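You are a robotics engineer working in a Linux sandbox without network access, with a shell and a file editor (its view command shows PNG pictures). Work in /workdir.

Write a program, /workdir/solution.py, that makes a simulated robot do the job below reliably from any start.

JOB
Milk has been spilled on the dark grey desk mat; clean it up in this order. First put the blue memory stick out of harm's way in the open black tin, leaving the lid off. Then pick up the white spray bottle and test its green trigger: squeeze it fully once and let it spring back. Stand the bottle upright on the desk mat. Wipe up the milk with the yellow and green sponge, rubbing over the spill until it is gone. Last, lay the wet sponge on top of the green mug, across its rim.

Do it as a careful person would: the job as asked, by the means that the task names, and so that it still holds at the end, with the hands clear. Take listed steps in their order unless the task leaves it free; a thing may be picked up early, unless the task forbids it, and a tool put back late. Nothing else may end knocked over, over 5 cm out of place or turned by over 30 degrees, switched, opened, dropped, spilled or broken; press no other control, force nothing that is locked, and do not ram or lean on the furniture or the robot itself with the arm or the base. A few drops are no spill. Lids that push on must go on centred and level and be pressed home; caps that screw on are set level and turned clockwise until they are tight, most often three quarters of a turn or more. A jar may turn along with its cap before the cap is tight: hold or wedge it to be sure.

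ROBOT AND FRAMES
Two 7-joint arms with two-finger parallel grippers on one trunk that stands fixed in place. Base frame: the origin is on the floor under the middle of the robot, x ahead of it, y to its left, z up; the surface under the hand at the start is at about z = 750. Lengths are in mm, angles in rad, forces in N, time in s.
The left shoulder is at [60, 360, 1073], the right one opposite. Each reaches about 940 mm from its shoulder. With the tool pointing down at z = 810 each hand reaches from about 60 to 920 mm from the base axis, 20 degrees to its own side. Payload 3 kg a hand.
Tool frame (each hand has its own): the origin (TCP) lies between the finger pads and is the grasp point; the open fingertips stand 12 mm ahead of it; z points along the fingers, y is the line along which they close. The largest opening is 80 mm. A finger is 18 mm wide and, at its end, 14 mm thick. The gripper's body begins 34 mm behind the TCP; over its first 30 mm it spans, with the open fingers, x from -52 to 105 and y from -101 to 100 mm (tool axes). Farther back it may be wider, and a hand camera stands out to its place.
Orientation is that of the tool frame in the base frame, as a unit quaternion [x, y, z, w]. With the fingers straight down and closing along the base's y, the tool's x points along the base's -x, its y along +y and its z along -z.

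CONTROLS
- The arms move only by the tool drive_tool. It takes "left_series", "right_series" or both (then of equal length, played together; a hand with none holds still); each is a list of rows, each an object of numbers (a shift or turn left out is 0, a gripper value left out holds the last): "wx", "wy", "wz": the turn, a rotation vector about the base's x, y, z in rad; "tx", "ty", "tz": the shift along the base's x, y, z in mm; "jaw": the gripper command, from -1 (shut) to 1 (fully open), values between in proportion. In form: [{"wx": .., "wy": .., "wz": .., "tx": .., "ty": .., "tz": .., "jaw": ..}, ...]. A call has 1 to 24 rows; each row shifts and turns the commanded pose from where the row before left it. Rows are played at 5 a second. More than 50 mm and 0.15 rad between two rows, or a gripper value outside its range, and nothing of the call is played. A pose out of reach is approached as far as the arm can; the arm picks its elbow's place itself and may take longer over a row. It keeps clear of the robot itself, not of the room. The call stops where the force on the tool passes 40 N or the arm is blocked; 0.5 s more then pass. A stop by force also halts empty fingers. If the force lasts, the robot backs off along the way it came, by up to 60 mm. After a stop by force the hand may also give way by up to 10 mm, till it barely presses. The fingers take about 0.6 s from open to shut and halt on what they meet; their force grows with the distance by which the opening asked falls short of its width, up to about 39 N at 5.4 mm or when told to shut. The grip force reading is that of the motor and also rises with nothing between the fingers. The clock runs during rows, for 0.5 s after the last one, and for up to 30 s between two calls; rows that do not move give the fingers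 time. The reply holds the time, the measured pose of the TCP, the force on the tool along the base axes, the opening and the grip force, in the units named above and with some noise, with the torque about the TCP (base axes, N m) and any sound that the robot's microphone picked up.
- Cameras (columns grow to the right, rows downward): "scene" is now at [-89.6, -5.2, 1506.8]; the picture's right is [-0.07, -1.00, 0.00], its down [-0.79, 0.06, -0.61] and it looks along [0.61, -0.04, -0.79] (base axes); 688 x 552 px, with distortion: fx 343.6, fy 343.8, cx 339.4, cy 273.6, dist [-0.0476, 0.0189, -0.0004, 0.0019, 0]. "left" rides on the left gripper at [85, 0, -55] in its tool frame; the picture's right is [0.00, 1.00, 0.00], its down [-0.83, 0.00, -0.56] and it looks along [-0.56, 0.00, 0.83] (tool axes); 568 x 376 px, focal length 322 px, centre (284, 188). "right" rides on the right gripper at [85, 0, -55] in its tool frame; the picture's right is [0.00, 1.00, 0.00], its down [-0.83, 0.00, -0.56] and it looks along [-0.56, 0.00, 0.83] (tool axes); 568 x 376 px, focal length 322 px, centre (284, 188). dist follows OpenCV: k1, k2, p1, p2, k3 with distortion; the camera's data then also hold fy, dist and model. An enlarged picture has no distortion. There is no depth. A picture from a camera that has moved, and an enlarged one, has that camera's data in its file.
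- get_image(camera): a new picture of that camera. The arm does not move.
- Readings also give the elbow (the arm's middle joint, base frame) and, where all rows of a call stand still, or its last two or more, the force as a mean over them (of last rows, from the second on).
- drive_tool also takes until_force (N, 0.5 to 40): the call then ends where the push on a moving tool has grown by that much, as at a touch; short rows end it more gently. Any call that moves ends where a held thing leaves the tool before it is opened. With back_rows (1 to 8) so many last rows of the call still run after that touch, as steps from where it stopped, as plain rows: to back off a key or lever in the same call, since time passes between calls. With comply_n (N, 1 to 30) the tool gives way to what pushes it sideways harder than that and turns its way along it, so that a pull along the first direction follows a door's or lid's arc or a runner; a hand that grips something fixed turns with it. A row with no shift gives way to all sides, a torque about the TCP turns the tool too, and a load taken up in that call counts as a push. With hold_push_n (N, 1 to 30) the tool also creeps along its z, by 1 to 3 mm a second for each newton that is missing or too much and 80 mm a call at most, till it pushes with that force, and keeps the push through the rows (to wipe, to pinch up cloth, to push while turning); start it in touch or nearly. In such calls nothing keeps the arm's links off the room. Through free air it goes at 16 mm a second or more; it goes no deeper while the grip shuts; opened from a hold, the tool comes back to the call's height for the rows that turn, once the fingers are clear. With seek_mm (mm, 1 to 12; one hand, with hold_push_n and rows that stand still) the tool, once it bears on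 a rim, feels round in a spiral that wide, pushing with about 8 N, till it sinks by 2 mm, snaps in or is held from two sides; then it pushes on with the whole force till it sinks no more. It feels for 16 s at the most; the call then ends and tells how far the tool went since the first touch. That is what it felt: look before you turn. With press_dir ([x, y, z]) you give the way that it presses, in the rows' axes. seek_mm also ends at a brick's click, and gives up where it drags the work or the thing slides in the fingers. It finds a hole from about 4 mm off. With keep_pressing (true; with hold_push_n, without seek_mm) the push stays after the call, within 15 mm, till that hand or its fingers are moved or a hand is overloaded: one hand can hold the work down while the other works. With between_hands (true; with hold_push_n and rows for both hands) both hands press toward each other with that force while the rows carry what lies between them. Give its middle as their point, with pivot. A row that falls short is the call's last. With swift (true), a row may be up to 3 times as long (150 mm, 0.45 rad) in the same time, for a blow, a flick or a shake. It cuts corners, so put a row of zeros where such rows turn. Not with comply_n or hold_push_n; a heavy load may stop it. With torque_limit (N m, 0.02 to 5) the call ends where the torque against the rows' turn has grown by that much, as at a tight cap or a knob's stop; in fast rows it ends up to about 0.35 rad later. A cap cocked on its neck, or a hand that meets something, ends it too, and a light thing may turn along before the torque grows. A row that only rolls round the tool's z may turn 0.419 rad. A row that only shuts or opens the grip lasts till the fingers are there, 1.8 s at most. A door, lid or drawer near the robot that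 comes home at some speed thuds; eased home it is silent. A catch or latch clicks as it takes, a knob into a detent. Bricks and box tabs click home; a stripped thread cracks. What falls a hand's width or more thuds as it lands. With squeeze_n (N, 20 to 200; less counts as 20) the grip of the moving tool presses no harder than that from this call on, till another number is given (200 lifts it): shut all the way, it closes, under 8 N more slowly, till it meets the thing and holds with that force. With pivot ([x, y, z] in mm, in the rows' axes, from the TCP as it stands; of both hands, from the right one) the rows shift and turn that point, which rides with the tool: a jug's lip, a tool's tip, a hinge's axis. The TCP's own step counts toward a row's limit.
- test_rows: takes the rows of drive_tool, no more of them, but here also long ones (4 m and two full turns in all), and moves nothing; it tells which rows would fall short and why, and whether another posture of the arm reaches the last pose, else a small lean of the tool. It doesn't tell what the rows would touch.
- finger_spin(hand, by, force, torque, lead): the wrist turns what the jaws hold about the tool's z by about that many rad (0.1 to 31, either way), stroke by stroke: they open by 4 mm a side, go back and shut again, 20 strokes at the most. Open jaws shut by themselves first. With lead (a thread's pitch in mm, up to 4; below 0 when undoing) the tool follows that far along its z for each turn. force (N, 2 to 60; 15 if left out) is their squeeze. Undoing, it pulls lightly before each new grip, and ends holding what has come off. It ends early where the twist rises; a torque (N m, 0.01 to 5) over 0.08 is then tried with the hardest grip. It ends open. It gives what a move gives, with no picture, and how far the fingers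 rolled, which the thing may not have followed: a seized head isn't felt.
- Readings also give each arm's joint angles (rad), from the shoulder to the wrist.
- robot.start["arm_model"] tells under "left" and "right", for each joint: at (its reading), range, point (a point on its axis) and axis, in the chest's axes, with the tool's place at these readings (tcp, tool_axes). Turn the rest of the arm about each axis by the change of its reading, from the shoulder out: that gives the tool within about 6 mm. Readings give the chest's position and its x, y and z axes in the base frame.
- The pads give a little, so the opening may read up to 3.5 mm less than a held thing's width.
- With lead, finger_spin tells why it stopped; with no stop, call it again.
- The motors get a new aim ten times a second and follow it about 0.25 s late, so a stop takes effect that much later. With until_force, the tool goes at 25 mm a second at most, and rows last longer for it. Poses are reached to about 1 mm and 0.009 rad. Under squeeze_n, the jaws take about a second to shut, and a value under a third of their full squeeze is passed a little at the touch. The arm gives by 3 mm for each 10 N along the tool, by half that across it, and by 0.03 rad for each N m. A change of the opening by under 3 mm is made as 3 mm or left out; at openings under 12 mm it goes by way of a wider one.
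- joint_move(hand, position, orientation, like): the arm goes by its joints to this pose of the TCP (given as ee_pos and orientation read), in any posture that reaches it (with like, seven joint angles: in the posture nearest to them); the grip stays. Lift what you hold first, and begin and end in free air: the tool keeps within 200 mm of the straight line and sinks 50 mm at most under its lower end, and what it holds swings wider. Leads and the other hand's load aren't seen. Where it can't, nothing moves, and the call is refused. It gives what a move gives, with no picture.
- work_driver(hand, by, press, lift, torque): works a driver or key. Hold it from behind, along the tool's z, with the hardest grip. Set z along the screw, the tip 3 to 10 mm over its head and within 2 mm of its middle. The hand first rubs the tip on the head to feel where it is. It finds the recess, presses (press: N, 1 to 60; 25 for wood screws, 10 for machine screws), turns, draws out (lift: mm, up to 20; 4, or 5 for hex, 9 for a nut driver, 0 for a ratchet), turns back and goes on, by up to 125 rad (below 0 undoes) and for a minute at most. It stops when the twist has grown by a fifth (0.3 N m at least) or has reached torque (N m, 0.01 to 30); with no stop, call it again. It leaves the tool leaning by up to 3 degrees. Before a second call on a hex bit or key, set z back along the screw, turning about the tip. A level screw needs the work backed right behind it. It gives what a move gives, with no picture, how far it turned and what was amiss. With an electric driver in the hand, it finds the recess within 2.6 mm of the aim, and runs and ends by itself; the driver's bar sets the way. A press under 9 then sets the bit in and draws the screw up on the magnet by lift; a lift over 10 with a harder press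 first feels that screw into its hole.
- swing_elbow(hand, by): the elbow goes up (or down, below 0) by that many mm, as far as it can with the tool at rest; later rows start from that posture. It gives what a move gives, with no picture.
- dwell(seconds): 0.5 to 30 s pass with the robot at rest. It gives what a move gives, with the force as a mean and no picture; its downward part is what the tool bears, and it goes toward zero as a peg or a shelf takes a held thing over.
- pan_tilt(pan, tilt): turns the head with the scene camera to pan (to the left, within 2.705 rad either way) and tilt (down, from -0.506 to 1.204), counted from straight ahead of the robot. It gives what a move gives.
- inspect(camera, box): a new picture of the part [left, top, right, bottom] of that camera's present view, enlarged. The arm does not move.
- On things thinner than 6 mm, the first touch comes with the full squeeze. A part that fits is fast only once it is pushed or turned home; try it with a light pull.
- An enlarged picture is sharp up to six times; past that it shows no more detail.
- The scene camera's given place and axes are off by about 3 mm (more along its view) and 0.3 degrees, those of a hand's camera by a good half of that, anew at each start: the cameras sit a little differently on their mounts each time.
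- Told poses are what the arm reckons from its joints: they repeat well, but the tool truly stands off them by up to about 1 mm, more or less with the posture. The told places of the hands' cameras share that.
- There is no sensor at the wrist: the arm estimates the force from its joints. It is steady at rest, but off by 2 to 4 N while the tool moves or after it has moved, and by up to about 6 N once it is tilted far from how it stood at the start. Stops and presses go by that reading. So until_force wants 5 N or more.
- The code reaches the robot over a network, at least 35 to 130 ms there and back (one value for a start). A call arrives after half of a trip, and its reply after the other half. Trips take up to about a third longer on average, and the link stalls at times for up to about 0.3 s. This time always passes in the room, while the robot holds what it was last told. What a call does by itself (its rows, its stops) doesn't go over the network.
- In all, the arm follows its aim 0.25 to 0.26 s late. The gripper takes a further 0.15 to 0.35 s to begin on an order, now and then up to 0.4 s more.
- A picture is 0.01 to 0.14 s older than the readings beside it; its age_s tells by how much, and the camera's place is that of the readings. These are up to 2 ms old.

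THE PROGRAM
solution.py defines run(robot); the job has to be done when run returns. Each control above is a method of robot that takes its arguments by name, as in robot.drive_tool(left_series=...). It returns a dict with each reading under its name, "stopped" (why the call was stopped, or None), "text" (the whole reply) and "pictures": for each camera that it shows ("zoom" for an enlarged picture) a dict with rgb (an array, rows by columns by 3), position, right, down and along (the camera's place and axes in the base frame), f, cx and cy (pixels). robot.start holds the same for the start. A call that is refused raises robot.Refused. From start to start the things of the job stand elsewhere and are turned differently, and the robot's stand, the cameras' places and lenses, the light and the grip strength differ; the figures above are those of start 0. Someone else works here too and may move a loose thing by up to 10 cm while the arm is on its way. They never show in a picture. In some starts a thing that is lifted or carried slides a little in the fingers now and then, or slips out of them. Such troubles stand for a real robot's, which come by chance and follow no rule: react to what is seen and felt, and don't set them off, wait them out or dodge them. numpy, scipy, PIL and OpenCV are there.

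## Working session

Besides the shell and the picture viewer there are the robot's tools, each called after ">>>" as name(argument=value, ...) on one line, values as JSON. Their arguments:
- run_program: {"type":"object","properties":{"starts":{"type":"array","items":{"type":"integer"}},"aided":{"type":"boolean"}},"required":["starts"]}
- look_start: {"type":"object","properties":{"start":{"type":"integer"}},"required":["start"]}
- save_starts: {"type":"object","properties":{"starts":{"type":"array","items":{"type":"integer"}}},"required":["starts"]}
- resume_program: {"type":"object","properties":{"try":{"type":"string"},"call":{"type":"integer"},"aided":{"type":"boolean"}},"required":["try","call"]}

Start 0 reads:
clock: 0.0
left_ee_pos: [603.6, -39.9, 1098.8]
left_orientation: [0.0, 1.0, 0.0, 0.0]
left_force: [0.0, 0.0, 0.0]
left_ft_torque: [0.0, 0.0, 0.0]
left_gripper_width: 80.0
left_grasp_force: 0.0
left_joint angles: [0.529, 0.387, 0.131, 1.471, -0.052, 1.286, 0.665]
left_elbow: [223.2, 252.0, 1334.9]
right_ee_pos: [192.3, -758.3, 1047.5]
right_orientation: [0.0, 1.0, 0.0, 0.0]
right_force: [0.0, 0.0, 0.0]
right_ft_torque: [0.0, 0.0, 0.0]
right_gripper_width: 80.0
right_grasp_force: 0.1
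right_joint angles: [-1.016, -0.368, -0.225, 2.515, -0.096, 0.99, -1.173]
right_elbow: [24.0, -337.0, 1397.0]
chest position: [-0.0, -0.1, 1072.9]
chest axes: [[1.0, -0.0002, 0.0], [0.0002, 1.0, 0.0], [0.0, 0.0, 1.0]]
head pan, tilt: [-0.07, 0.916]
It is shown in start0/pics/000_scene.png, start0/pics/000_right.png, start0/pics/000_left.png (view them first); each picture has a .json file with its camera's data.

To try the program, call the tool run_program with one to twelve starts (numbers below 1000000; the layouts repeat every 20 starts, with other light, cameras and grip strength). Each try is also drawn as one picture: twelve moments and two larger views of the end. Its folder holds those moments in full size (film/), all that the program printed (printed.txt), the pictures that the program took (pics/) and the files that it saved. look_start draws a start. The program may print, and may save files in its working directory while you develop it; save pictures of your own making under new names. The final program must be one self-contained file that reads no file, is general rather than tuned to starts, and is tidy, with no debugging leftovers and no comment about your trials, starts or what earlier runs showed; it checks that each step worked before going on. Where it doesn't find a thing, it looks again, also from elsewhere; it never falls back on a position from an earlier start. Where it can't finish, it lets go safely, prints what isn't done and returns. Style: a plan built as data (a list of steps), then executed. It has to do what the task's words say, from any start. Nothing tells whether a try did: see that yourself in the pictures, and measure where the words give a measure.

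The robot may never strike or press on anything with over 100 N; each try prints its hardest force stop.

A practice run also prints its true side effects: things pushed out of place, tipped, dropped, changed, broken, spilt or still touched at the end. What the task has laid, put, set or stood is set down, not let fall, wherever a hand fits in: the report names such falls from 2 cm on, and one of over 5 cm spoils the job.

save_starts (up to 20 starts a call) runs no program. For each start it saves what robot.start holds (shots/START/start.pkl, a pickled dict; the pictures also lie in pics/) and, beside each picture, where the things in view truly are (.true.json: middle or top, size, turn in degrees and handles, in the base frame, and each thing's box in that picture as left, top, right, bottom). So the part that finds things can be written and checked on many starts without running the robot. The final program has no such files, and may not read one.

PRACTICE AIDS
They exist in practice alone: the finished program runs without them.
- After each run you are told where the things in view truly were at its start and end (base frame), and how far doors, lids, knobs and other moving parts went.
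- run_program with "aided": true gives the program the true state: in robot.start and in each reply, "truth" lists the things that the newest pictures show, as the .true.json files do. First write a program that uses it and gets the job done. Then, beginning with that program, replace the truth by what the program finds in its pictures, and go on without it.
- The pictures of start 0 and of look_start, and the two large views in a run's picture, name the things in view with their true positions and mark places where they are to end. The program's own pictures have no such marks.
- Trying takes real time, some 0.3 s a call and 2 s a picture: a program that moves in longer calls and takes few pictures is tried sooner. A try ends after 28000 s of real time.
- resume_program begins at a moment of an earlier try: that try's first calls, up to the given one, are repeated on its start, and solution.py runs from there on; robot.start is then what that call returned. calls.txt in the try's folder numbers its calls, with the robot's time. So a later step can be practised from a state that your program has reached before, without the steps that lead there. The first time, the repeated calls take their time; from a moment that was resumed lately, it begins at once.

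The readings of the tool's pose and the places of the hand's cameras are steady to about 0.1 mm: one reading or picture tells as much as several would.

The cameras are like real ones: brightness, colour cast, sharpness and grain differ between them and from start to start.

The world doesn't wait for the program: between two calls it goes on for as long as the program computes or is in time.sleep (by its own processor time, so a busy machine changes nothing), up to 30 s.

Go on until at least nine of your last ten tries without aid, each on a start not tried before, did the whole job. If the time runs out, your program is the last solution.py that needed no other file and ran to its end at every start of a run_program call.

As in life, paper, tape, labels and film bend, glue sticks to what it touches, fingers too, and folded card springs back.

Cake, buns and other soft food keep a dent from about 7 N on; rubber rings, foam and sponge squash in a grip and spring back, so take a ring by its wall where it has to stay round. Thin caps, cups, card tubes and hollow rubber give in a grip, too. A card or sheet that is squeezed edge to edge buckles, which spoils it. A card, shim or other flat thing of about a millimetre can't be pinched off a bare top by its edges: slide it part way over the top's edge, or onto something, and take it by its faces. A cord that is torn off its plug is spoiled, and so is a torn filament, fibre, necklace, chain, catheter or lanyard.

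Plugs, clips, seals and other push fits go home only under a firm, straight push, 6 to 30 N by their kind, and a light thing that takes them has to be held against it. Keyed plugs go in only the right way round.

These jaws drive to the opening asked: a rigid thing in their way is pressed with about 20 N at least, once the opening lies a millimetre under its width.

```bash
cd /workdir; ls -laR . | head -50; cat start0/pics/*.json; nproc; free -g; python3 -V; pip list 2>/dev/null
```

```text
.:
total 16
drwxr-xr-x  4 agent agent 4096 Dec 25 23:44 .
drwxr-xr-x 22 root  root  4096 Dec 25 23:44 ..
drwxr-xr-x  2 agent agent 4096 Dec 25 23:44 pics
drwxr-xr-x  3 agent agent 4096 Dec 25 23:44 start0

./pics:
total 8
drwxr-xr-x 2 agent agent 4096 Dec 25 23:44 .
drwxr-xr-x 4 agent agent 4096 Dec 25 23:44 ..

./start0:
total 12
drwxr-xr-x 3 agent agent 4096 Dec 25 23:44 .
drwxr-xr-x 4 agent agent 4096 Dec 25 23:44 ..
drwxr-xr-x 2 agent agent 4096 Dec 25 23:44 pics

./start0/pics:
total 1184
drwxr-xr-x 2 agent agent   4096 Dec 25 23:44 .
drwxr-xr-x 3 agent agent   4096 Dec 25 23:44 ..
-rw-r--r-- 1 agent agent    193 Jan  1  1970 000_left.json
-rw-r--r-- 1 agent agent 299085 Jan  1  1970 000_left.png
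-rw-r--r-- 1 agent agent    189 Jan  1  1970 000_right.json
-rw-r--r-- 1 agent agent 326785 Jan  1  1970 000_right.png
-rw-r--r-- 1 agent agent    273 Jan  1  1970 000_scene.json
-rw-r--r-- 1 agent agent 557670 Jan  1  1970 000_scene.png
{"position": [519.2, -40.9, 1153.8], "right": [-0.0008, 1.0, 0.0004], "down": [0.8268, 0.0004, 0.5625], "along": [0.5625, 0.0007, -0.8268], "f": 321.5, "cx": 284.0, "cy": 188.0, "age_s": 0.037}{"position": [107.1, -759.1, 1103.0], "right": [-0.0004, 1.0, 0.0], "down": [0.827, 0.0004, 0.5621], "along": [0.5621, 0.0002, -0.827], "f": 321.5, "cx": 284.0, "cy": 188.0, "age_s": 0.028}{"position": [-89.6, -5.2, 1506.8], "right": [-0.07, -0.9975, 0.0], "down": [-0.7919, 0.0555, -0.6082], "along": [0.6067, -0.0426, -0.7938], "f": 343.6, "cx": 339.4, "cy": 273.6, "fy": 343.8, "dist": [-0.0476, 0.0189, -0.0004, 0.0019, 0], "model": "radial", "age_s": 0.025}2
               total        used        free      shared  buff/cache   available
Mem:               3           0           3           0           0           3
Swap:              0           0           0
Python 3.13.15
```

View /workdir/start0/pics/000_scene.png

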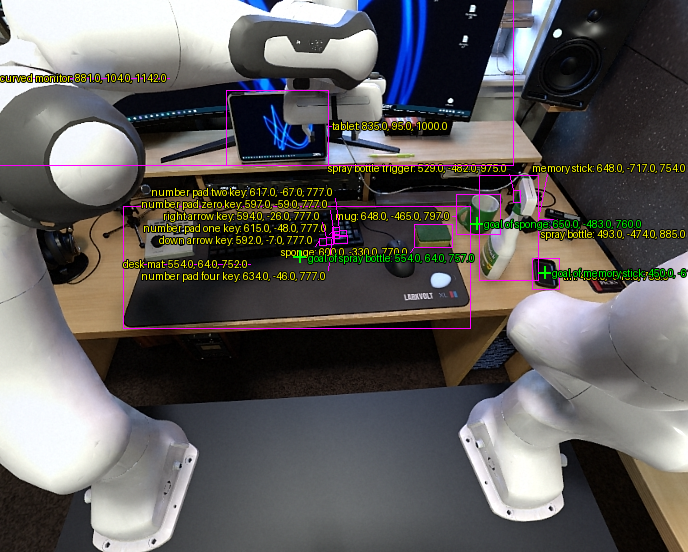

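View /workdir/start0/pics/000_left.png

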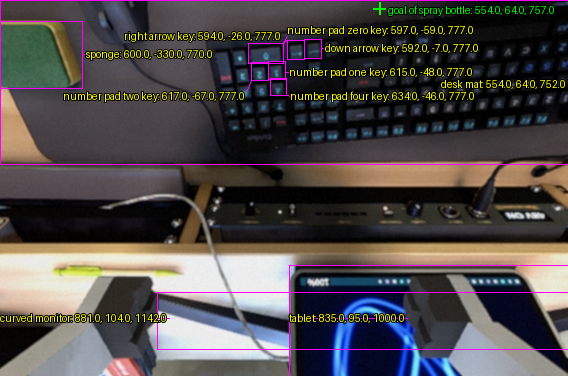

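View /workdir/start0/pics/000_right.png

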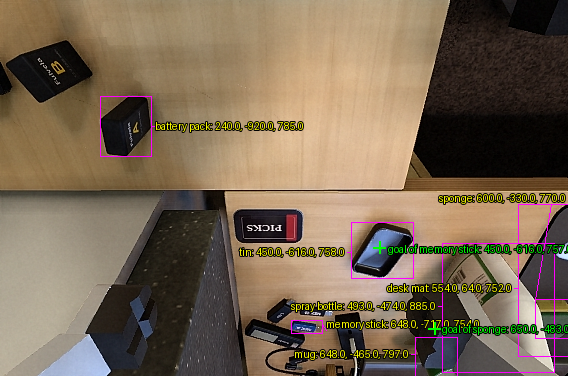

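>>> save_starts(starts=[0,1,2,3,4,5,6,7,8,9,10,11,12,13,14,15,16,17,18,19])

```text
shots/0: start.pkl, pics/000_scene.true.json, pics/000_right.true.json, pics/000_left.true.json
shots/1: start.pkl, pics/000_scene.true.json, pics/000_right.true.json, pics/000_left.true.json
shots/2: start.pkl, pics/000_scene.true.json, pics/000_right.true.json, pics/000_left.true.json
shots/3: start.pkl, pics/000_scene.true.json, pics/000_right.true.json, pics/000_left.true.json
shots/4: start.pkl, pics/000_scene.true.json, pics/000_right.true.json, pics/000_left.true.json
shots/5: start.pkl, pics/000_scene.true.json, pics/000_right.true.json, pics/000_left.true.json
shots/6: start.pkl, pics/000_scene.true.json, pics/000_right.true.json, pics/000_left.true.json
shots/7: start.pkl, pics/000_scene.true.json, pics/000_right.true.json, pics/000_left.true.json
shots/8: start.pkl, pics/000_scene.true.json, pics/000_right.true.json, pics/000_left.true.json
shots/9: start.pkl, pics/000_scene.true.json, pics/000_right.true.json, pics/000_left.true.json
shots/10: start.pkl, pics/000_scene.true.json, pics/000_right.true.json, pics/000_left.true.json
shots/11: start.pkl, pics/000_scene.true.json, pics/000_right.true.json, pics/000_left.true.json
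shots/12: start.pkl, pics/000_scene.true.json, pics/000_right.true.json, pics/000_left.true.json
shots/13: start.pkl, pics/000_scene.true.json, pics/000_right.true.json, pics/000_left.true.json
shots/14: start.pkl, pics/000_scene.true.json, pics/000_right.true.json, pics/000_left.true.json
shots/15: start.pkl, pics/000_scene.true.json, pics/000_right.true.json, pics/000_left.true.json
shots/16: start.pkl, pics/000_scene.true.json, pics/000_right.true.json, pics/000_left.true.json
shots/17: start.pkl, pics/000_scene.true.json, pics/000_right.true.json, pics/000_left.true.json
shots/18: start.pkl, pics/000_scene.true.json, pics/000_right.true.json, pics/000_left.true.json
shots/19: start.pkl, pics/000_scene.true.json, pics/000_right.true.json, pics/000_left.true.json
```

>>> look_start(start=1)

```text
clock: 0.0
left_ee_pos: [407.9, -42.9, 1093.5]
left_orientation: [0.0, 1.0, 0.0, 0.0]
left_force: [0.0, 0.0, 0.0]
left_ft_torque: [0.0, 0.0, 0.0]
left_gripper_width: 80.1
left_grasp_force: 0.1
left_joint angles: [0.747, -0.063, 0.11, 2.084, 0.007, 1.121, 0.852]
left_elbow: [100.1, 311.0, 1393.1]
right_ee_pos: [192.7, -758.3, 1065.2]
right_orientation: [-0.001, 1.0, 0.0, 0.0]
right_force: [0.0, 0.0, 0.0]
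right_ft_torque: [0.0, 0.0, 0.0]
right_gripper_width: 80.1
right_grasp_force: 0.0
right_joint angles: [-1.154, -0.38, -0.091, 2.485, -0.04, 1.037, -1.218]
right_elbow: [35.9, -325.1, 1397.0]
chest position: [-0.0, -0.1, 1072.9]
chest axes: [[1.0, 0.0, 0.0], [0.0, 1.0, 0.0], [0.0, 0.0, 1.0]]
head pan, tilt: [-0.159, 1.021]
pictures: runs/002_start1/pics/000_scene.png, runs/002_start1/pics/000_right.png, runs/002_start1/pics/000_left.png
```

```bash
cd /workdir; ls shots/0 shots/0/pics; cat shots/0/pics/*.true.json; python3 -c "
import pickle
d=pickle.load(open('shots/0/start.pkl','rb'))
for k,v in d.items():
    if k=='pictures':
        for c,p in v.items(): print(c,{a:(b if a!='rgb' else b.shape) for a,b in p.items()})
    else: print(k,repr(v))
"; python3 -c "import numpy,scipy,cv2,PIL;print(numpy.__version__,scipy.__version__,cv2.__version__,PIL.__version__)"; python3 -c "import matplotlib; print(matplotlib.__version__)"; python3 -c "import sklearn"; python3 -c "import torch"; which gcc g++
```

```text
shots/0:
pics
start.pkl

shots/0/pics:
000_left.json
000_left.png
000_left.true.json
000_right.json
000_right.png
000_right.true.json
000_scene.json
000_scene.png
000_scene.true.json
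{"time_s": 0.0, "things": [{"name": "memory stick", "centre": [648.0, -717.0, 754.0], "size": [18.0, 8.0, 56.0], "yaw": 165.0, "tilt": 90, "foot_top_z": [750.0, 758.0]}, {"name": "tin", "centre": [450.0, -616.0, 758.0], "size": [94.0, 59.0, 17.0], "yaw": -18.0, "tilt": 0, "foot_top_z": [750.0, 767.0]}, {"name": "spray bottle", "centre": [493.0, -474.0, 885.0], "size": [111.0, 58.0, 270.0], "yaw": 167.0, "tilt": 0, "foot_top_z": [750.0, 1020.0]}, {"name": "spray bottle trigger", "centre": [529.0, -482.0, 975.0], "handles": [[536.0, -483.0, 970.0]], "moves": "turns", "axis": [0.22, 0.98, 0.0], "pivot": [525.0, -481.0, 998.0], "now": -0.0, "shut_open": [0.0, 20.0]}, {"name": "desk mat", "centre": [554.0, 64.0, 752.0], "size": [880.0, 380.0, 4.0], "yaw": -90.0, "tilt": 0, "foot_top_z": [750.0, 754.0], "box": [0, 0, 568, 164]}, {"name": "sponge", "centre": [600.0, -330.0, 770.0], "corners": [[630.0, -375.0, 757.0], [630.0, -285.0, 757.0], [570.0, -285.0, 757.0], [570.0, -375.0, 771.0]], "top_z": 786.0, "box": [0, 21, 82, 88]}, {"name": "mug", "centre": [648.0, -465.0, 797.0], "size": [116.0, 78.0, 95.0], "yaw": 97.0, "tilt": 0, "foot_top_z": [750.0, 845.0], "handles": [[641.0, -412.0, 805.0]]}, {"name": "tablet", "centre": [835.0, 95.0, 1000.0], "size": [257.0, 91.0, 183.0], "yaw": -90.0, "tilt": 0, "foot_top_z": [908.0, 1091.0], "box": [289, 265, 568, 376]}, {"name": "curved monitor", "centre": [881.0, 104.0, 1142.0], "size": [1053.0, 204.0, 469.0], "yaw": -90.0, "tilt": 0, "foot_top_z": [908.0, 1377.0], "box": [157, 292, 568, 349]}, {"name": "battery pack", "centre": [240.0, -920.0, 785.0], "size": [38.0, 21.0, 70.0], "yaw": 173.0, "tilt": 0, "foot_top_z": [750.0, 820.0]}, {"name": "number pad one key", "centre": [615.0, -48.0, 777.0], "handles": [[615.0, -48.0, 782.0]], "moves":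 "slides", "axis": [0.0, 0.0, -1.0], "now": -0.0, "shut_open": [0.0, 4.0], "box": [268, 61, 285, 79]}, {"name": "right arrow key", "centre": [594.0, -26.0, 777.0], "handles": [[594.0, -26.0, 782.0]], "moves": "slides", "axis": [0.0, 0.0, -1.0], "now": -0.0, "shut_open": [0.0, 4.0], "box": [287, 40, 304, 59]}, {"name": "number pad zero key", "centre": [597.0, -59.0, 777.0], "handles": [[597.0, -59.0, 782.0]], "moves": "slides", "axis": [0.0, 0.0, -1.0], "now": -0.0, "shut_open": [0.0, 4.0], "box": [248, 43, 283, 63]}, {"name": "number pad two key", "centre": [617.0, -67.0, 777.0], "handles": [[617.0, -67.0, 782.0]], "moves": "slides", "axis": [0.0, 0.0, -1.0], "now": -0.0, "shut_open": [0.0, 4.0], "box": [251, 62, 268, 80]}, {"name": "number pad four key", "centre": [634.0, -46.0, 777.0], "handles": [[634.0, -46.0, 782.0]], "moves": "slides", "axis": [0.0, 0.0, -1.0], "now": -0.0, "shut_open": [0.0, 4.0], "box": [270, 78, 286, 95]}, {"name": "down arrow key", "centre": [592.0, -7.0, 777.0], "handles": [[592.0, -7.0, 782.0]], "moves": "slides", "axis": [0.0, 0.0, -1.0], "now": -0.0, "shut_open": [0.0, 4.0], "box": [304, 39, 321, 58]}]}{"time_s": 0.0, "things": [{"name": "memory stick", "centre": [648.0, -717.0, 754.0], "size": [18.0, 8.0, 56.0], "yaw": 165.0, "tilt": 90, "foot_top_z": [750.0, 758.0], "box": [291, 320, 322, 333]}, {"name": "tin", "centre": [450.0, -616.0, 758.0], "size": [94.0, 59.0, 17.0], "yaw": -18.0, "tilt": 0, "foot_top_z": [750.0, 767.0], "box": [351, 222, 413, 278]}, {"name": "spray bottle", "centre": [493.0, -474.0, 885.0], "size": [111.0, 58.0, 270.0], "yaw": 167.0, "tilt": 0, "foot_top_z": [750.0, 1020.0], "box": [442, 243, 554, 372]}, {"name": "spray bottle trigger", "centre": [529.0, -482.0, 975.0], "handles": [[536.0, -483.0, 970.0]], "moves":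 "turns", "axis": [0.22, 0.98, 0.0], "pivot": [525.0, -481.0, 998.0], "now": -0.0, "shut_open": [0.0, 20.0]}, {"name": "desk mat", "centre": [554.0, 64.0, 752.0], "size": [880.0, 380.0, 4.0], "yaw": -90.0, "tilt": 0, "foot_top_z": [750.0, 754.0], "box": [518, 204, 568, 356]}, {"name": "sponge", "centre": [600.0, -330.0, 770.0], "corners": [[630.0, -375.0, 757.0], [630.0, -285.0, 757.0], [570.0, -285.0, 757.0], [570.0, -375.0, 771.0]], "top_z": 786.0, "box": [535, 299, 568, 338]}, {"name": "mug", "centre": [648.0, -465.0, 797.0], "size": [116.0, 78.0, 95.0], "yaw": 97.0, "tilt": 0, "foot_top_z": [750.0, 845.0], "handles": [[641.0, -412.0, 805.0]], "box": [415, 337, 457, 376]}, {"name": "tablet", "centre": [835.0, 95.0, 1000.0], "size": [257.0, 91.0, 183.0], "yaw": -90.0, "tilt": 0, "foot_top_z": [908.0, 1091.0]}, {"name": "curved monitor", "centre": [881.0, 104.0, 1142.0], "size": [1053.0, 204.0, 469.0], "yaw": -90.0, "tilt": 0, "foot_top_z": [908.0, 1377.0]}, {"name": "battery pack", "centre": [240.0, -920.0, 785.0], "size": [38.0, 21.0, 70.0], "yaw": 173.0, "tilt": 0, "foot_top_z": [750.0, 820.0], "box": [100, 96, 151, 156]}, {"name": "number pad one key", "centre": [615.0, -48.0, 777.0], "handles": [[615.0, -48.0, 782.0]], "moves": "slides", "axis": [0.0, 0.0, -1.0], "now": -0.0, "shut_open": [0.0, 4.0]}, {"name": "right arrow key", "centre": [594.0, -26.0, 777.0], "handles": [[594.0, -26.0, 782.0]], "moves": "slides", "axis": [0.0, 0.0, -1.0], "now": -0.0, "shut_open": [0.0, 4.0]}, {"name": "number pad zero key", "centre": [597.0, -59.0, 777.0], "handles": [[597.0, -59.0, 782.0]], "moves": "slides", "axis": [0.0, 0.0, -1.0], "now": -0.0, "shut_open": [0.0, 4.0]}, {"name": "number pad two key", "centre": [617.0, -67.0, 777.0], "handles": [[617.0, -67.0, 782.0]], "moves":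 "slides", "axis": [0.0, 0.0, -1.0], "now": -0.0, "shut_open": [0.0, 4.0]}, {"name": "number pad four key", "centre": [634.0, -46.0, 777.0], "handles": [[634.0, -46.0, 782.0]], "moves": "slides", "axis": [0.0, 0.0, -1.0], "now": -0.0, "shut_open": [0.0, 4.0]}, {"name": "down arrow key", "centre": [592.0, -7.0, 777.0], "handles": [[592.0, -7.0, 782.0]], "moves": "slides", "axis": [0.0, 0.0, -1.0], "now": -0.0, "shut_open": [0.0, 4.0]}]}{"time_s": 0.0, "things": [{"name": "memory stick", "centre": [648.0, -717.0, 754.0], "size": [18.0, 8.0, 56.0], "yaw": 165.0, "tilt": 90, "foot_top_z": [750.0, 758.0], "box": [538, 219, 557, 227]}, {"name": "tin", "centre": [450.0, -616.0, 758.0], "size": [94.0, 59.0, 17.0], "yaw": -18.0, "tilt": 0, "foot_top_z": [750.0, 767.0], "box": [532, 258, 559, 289]}, {"name": "spray bottle", "centre": [493.0, -474.0, 885.0], "size": [111.0, 58.0, 270.0], "yaw": 167.0, "tilt": 0, "foot_top_z": [750.0, 1020.0], "box": [479, 175, 538, 280]}, {"name": "spray bottle trigger", "centre": [529.0, -482.0, 975.0], "handles": [[536.0, -483.0, 970.0]], "moves": "turns", "axis": [0.22, 0.98, 0.0], "pivot": [525.0, -481.0, 998.0], "now": -0.0, "shut_open": [0.0, 20.0], "box": [513, 190, 520, 202]}, {"name": "desk mat", "centre": [554.0, 64.0, 752.0], "size": [880.0, 380.0, 4.0], "yaw": -90.0, "tilt": 0, "foot_top_z": [750.0, 754.0], "box": [123, 206, 470, 328]}, {"name": "sponge", "centre": [600.0, -330.0, 770.0], "corners": [[630.0, -375.0, 757.0], [630.0, -285.0, 757.0], [570.0, -285.0, 757.0], [570.0, -375.0, 771.0]], "top_z": 786.0, "box": [414, 224, 452, 247]}, {"name": "mug", "centre": [648.0, -465.0, 797.0], "size": [116.0, 78.0, 95.0], "yaw": 97.0, "tilt": 0, "foot_top_z": [750.0, 845.0], "handles": [[641.0, -412.0, 805.0]], "box": [456, 194, 500, 234]},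 {"name": "tablet", "centre": [835.0, 95.0, 1000.0], "size": [257.0, 91.0, 183.0], "yaw": -90.0, "tilt": 0, "foot_top_z": [908.0, 1091.0], "box": [226, 90, 328, 165]}, {"name": "curved monitor", "centre": [881.0, 104.0, 1142.0], "size": [1053.0, 204.0, 469.0], "yaw": -90.0, "tilt": 0, "foot_top_z": [908.0, 1377.0], "box": [-15, -10, 513, 165]}, {"name": "battery pack", "centre": [240.0, -920.0, 785.0], "size": [38.0, 21.0, 70.0], "yaw": 173.0, "tilt": 0, "foot_top_z": [750.0, 820.0]}, {"name": "number pad one key", "centre": [615.0, -48.0, 777.0], "handles": [[615.0, -48.0, 782.0]], "moves": "slides", "axis": [0.0, 0.0, -1.0], "now": -0.0, "shut_open": [0.0, 4.0], "box": [333, 231, 339, 238]}, {"name": "right arrow key", "centre": [594.0, -26.0, 777.0], "handles": [[594.0, -26.0, 782.0]], "moves": "slides", "axis": [0.0, 0.0, -1.0], "now": -0.0, "shut_open": [0.0, 4.0], "box": [326, 237, 333, 244]}, {"name": "number pad zero key", "centre": [597.0, -59.0, 777.0], "handles": [[597.0, -59.0, 782.0]], "moves": "slides", "axis": [0.0, 0.0, -1.0], "now": -0.0, "shut_open": [0.0, 4.0], "box": [334, 235, 347, 243]}, {"name": "number pad two key", "centre": [617.0, -67.0, 777.0], "handles": [[617.0, -67.0, 782.0]], "moves": "slides", "axis": [0.0, 0.0, -1.0], "now": -0.0, "shut_open": [0.0, 4.0], "box": [339, 230, 346, 236]}, {"name": "number pad four key", "centre": [634.0, -46.0, 777.0], "handles": [[634.0, -46.0, 782.0]], "moves": "slides", "axis": [0.0, 0.0, -1.0], "now": -0.0, "shut_open": [0.0, 4.0], "box": [332, 227, 339, 234]}, {"name": "down arrow key", "centre": [592.0, -7.0, 777.0], "handles": [[592.0, -7.0, 782.0]], "moves": "slides", "axis": [0.0, 0.0, -1.0], "now": -0.0, "shut_open": [0.0, 4.0], "box": [319, 238, 326, 245]}]}stopped None
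text 'clock: 0.0\nleft_ee_pos: [603.6, -39.9, 1098.8]\nleft_orientation: [0.0, 1.0, 0.0, 0.0]\nleft_force: [0.0, 0.0, 0.0]\nleft_ft_torque: [0.0, 0.0, 0.0]\nleft_gripper_width: 80.0\nleft_grasp_force: 0.0\nleft_joint angles: [0.529, 0.387, 0.131, 1.471, -0.052, 1.286, 0.665]\nleft_elbow: [223.2, 252.0, 1334.9]\nright_ee_pos: [192.3, -758.3, 1047.5]\nright_orientation: [0.0, 1.0, 0.0, 0.0]\nright_force: [0.0, 0.0, 0.0]\nright_ft_torque: [0.0, 0.0, 0.0]\nright_gripper_width: 80.0\nright_grasp_force: 0.1\nright_joint angles: [-1.016, -0.368, -0.225, 2.515, -0.096, 0.99, -1.173]\nright_elbow: [24.0, -337.0, 1397.0]\nchest position: [-0.0, -0.1, 1072.9]\nchest axes: [[1.0, -0.0002, 0.0], [0.0002, 1.0, 0.0], [0.0, 0.0, 1.0]]\nhead pan, tilt: [-0.07, 0.916]'
clock 0.0
left_ee_pos [603.6, -39.9, 1098.8]
left_orientation [0.0, 1.0, 0.0, 0.0]
left_force [0.0, 0.0, 0.0]
left_ft_torque [0.0, 0.0, 0.0]
left_gripper_width 80.0
left_grasp_force 0.0
left_joint angles [0.529, 0.387, 0.131, 1.471, -0.052, 1.286, 0.665]
left_elbow [223.2, 252.0, 1334.9]
right_ee_pos [192.3, -758.3, 1047.5]
right_orientation [0.0, 1.0, 0.0, 0.0]
right_force [0.0, 0.0, 0.0]
right_ft_torque [0.0, 0.0, 0.0]
right_gripper_width 80.0
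right_grasp_force 0.1
right_joint angles [-1.016, -0.368, -0.225, 2.515, -0.096, 0.99, -1.173]
right_elbow [24.0, -337.0, 1397.0]
chest position [-0.0, -0.1, 1072.9]
chest axes [[1.0, -0.0002, 0.0], [0.0002, 1.0, 0.0], [0.0, 0.0, 1.0]]
head pan, tilt [-0.07, 0.916]
scene {'position': array([ -89.6,   -5.2, 1506.8]), 'right': array([-0.07  , -0.9975,  0.    ]), 'down': array([-0.7919,  0.0555, -0.6082]), 'along': array([ 0.6067, -0.0426, -0.7938]), 'f': 343.6, 'cx': 339.4, 'cy': 273.6, 'fy': 343.8, 'dist': array([-0.0476,  0.0189, -0.0004,  0.0019,  0.    ]), 'model': 'radial', 'age_s': 0.025, 'rgb': (552, 688, 3)}
right {'position': array([ 107.1, -759.1, 1103. ]), 'right': array([-4.e-04,  1.e+00,  0.e+00]), 'down': array([8.270e-01, 4.000e-04, 5.621e-01]), 'along': array([ 5.621e-01,  2.000e-04, -8.270e-01]), 'f': 321.5, 'cx': 284.0, 'cy': 188.0, 'age_s': 0.028, 'rgb': (376, 568, 3)}
left {'position': array([ 519.2,  -40.9, 1153.8]), 'right': array([-8.e-04,  1.e+00,  4.e-04]), 'down': array([8.268e-01, 4.000e-04, 5.625e-01]), 'along': array([ 5.625e-01,  7.000e-04, -8.268e-01]), 'f': 321.5, 'cx': 284.0, 'cy': 188.0, 'age_s': 0.037, 'rgb': (376, 568, 3)}
arm_model {'left': {'at': [0.52849, 0.38781, 0.13055, 1.47079, -0.05219, 1.28648, 0.66462], 'range': [[-2.86234, 2.86234], [-1.72788, 1.72788], [-2.86234, 2.86234], [0.10472, 3.03687], [-2.86234, 2.86234], [-0.57596, 3.12414], [-3.64774, 2.07694]], 'point': [[60.0, 360.0, 0.0], [60.0, 360.0, 0.0], [163.2, 299.7, 292.5], [223.2, 252.3, 261.6], [534.3, 14.3, 232.9], [534.3, 14.3, 232.9], [603.6, -39.9, 125.9]], 'axis': [[0.0, 0.0, -1.0], [0.5043, 0.8635, 0.0], [-0.3266, 0.1907, -0.9257], [0.604, 0.7954, -0.0492], [-0.756, 0.5914, 0.2807], [0.6164, 0.7875, 0.0008], [-0.0004, -0.0007, 1.0]], 'slides': [False, False, False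, False, False, False, False], 'tcp': [603.7, -39.8, 25.9], 'tool_axes': [[-1.0, -0.0006, -0.0004], [-0.0006, 1.0, 0.0007], [0.0004, 0.0007, -1.0]]}, 'right': {'at': [-1.01543, -0.36826, -0.22497, 2.5145, -0.09617, 0.98925, -1.17321], 'range': [[-2.86234, 2.86234], [-1.72788, 1.72788], [-2.86234, 2.86234], [0.10472, 3.03687], [-2.86234, 2.86234], [-0.57596, 3.12414], [-3.64774, 2.07694]], 'point': [[60.0, -360.0, 0.0], [60.0, -360.0, 0.0], [0.0, -263.4, 294.8], [24.0, -336.8, 323.8], [158.5, -677.2, 181.3], [158.5, -677.2, 181.3], [192.6, -758.3, 74.3]], 'axis': [[0.0, 0.0, 1.0], [0.8497, 0.5272, 0.0], [-0.1898, 0.3058, 0.933], [0.9381, 0.337, 0.0803], [0.3238, -0.7702, -0.5496], [0.9219, 0.3875, 0.0001], [0.0, 0.0003, -1.0]], 'slides': [False, False, False, False, False, False, False], 'tcp': [192.6, -758.3, -25.7], 'tool_axes': [[-1.0, -0.0002, 0.0], [-0.0002, 1.0, 0.0003], [0.0, 0.0003, -1.0]]}}
2.3.5 1.16.1 4.12.0 12.3.0Traceback (most recent call last):
  File "<string>", line 1, in <module>
    import matplotlib; print(matplotlib.__version__)
    ^^^^^^^^^^^^^^^^^
ModuleNotFoundError: No module named 'matplotlib'
Traceback (most recent call last):
  File "<string>", line 1, in <module>
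    import sklearn
ModuleNotFoundError: No module named 'sklearn'
Traceback (most recent call last):
  File "<string>", line 1, in <module>
    import torch
ModuleNotFoundError: No module named 'torch'
which: no gcc in (/usr/local/sbin:/usr/local/bin:/usr/sbin:/usr/bin:/sbin:/bin)
which: no g++ in (/usr/local/sbin:/usr/local/bin:/usr/sbin:/usr/bin:/sbin:/bin)
```

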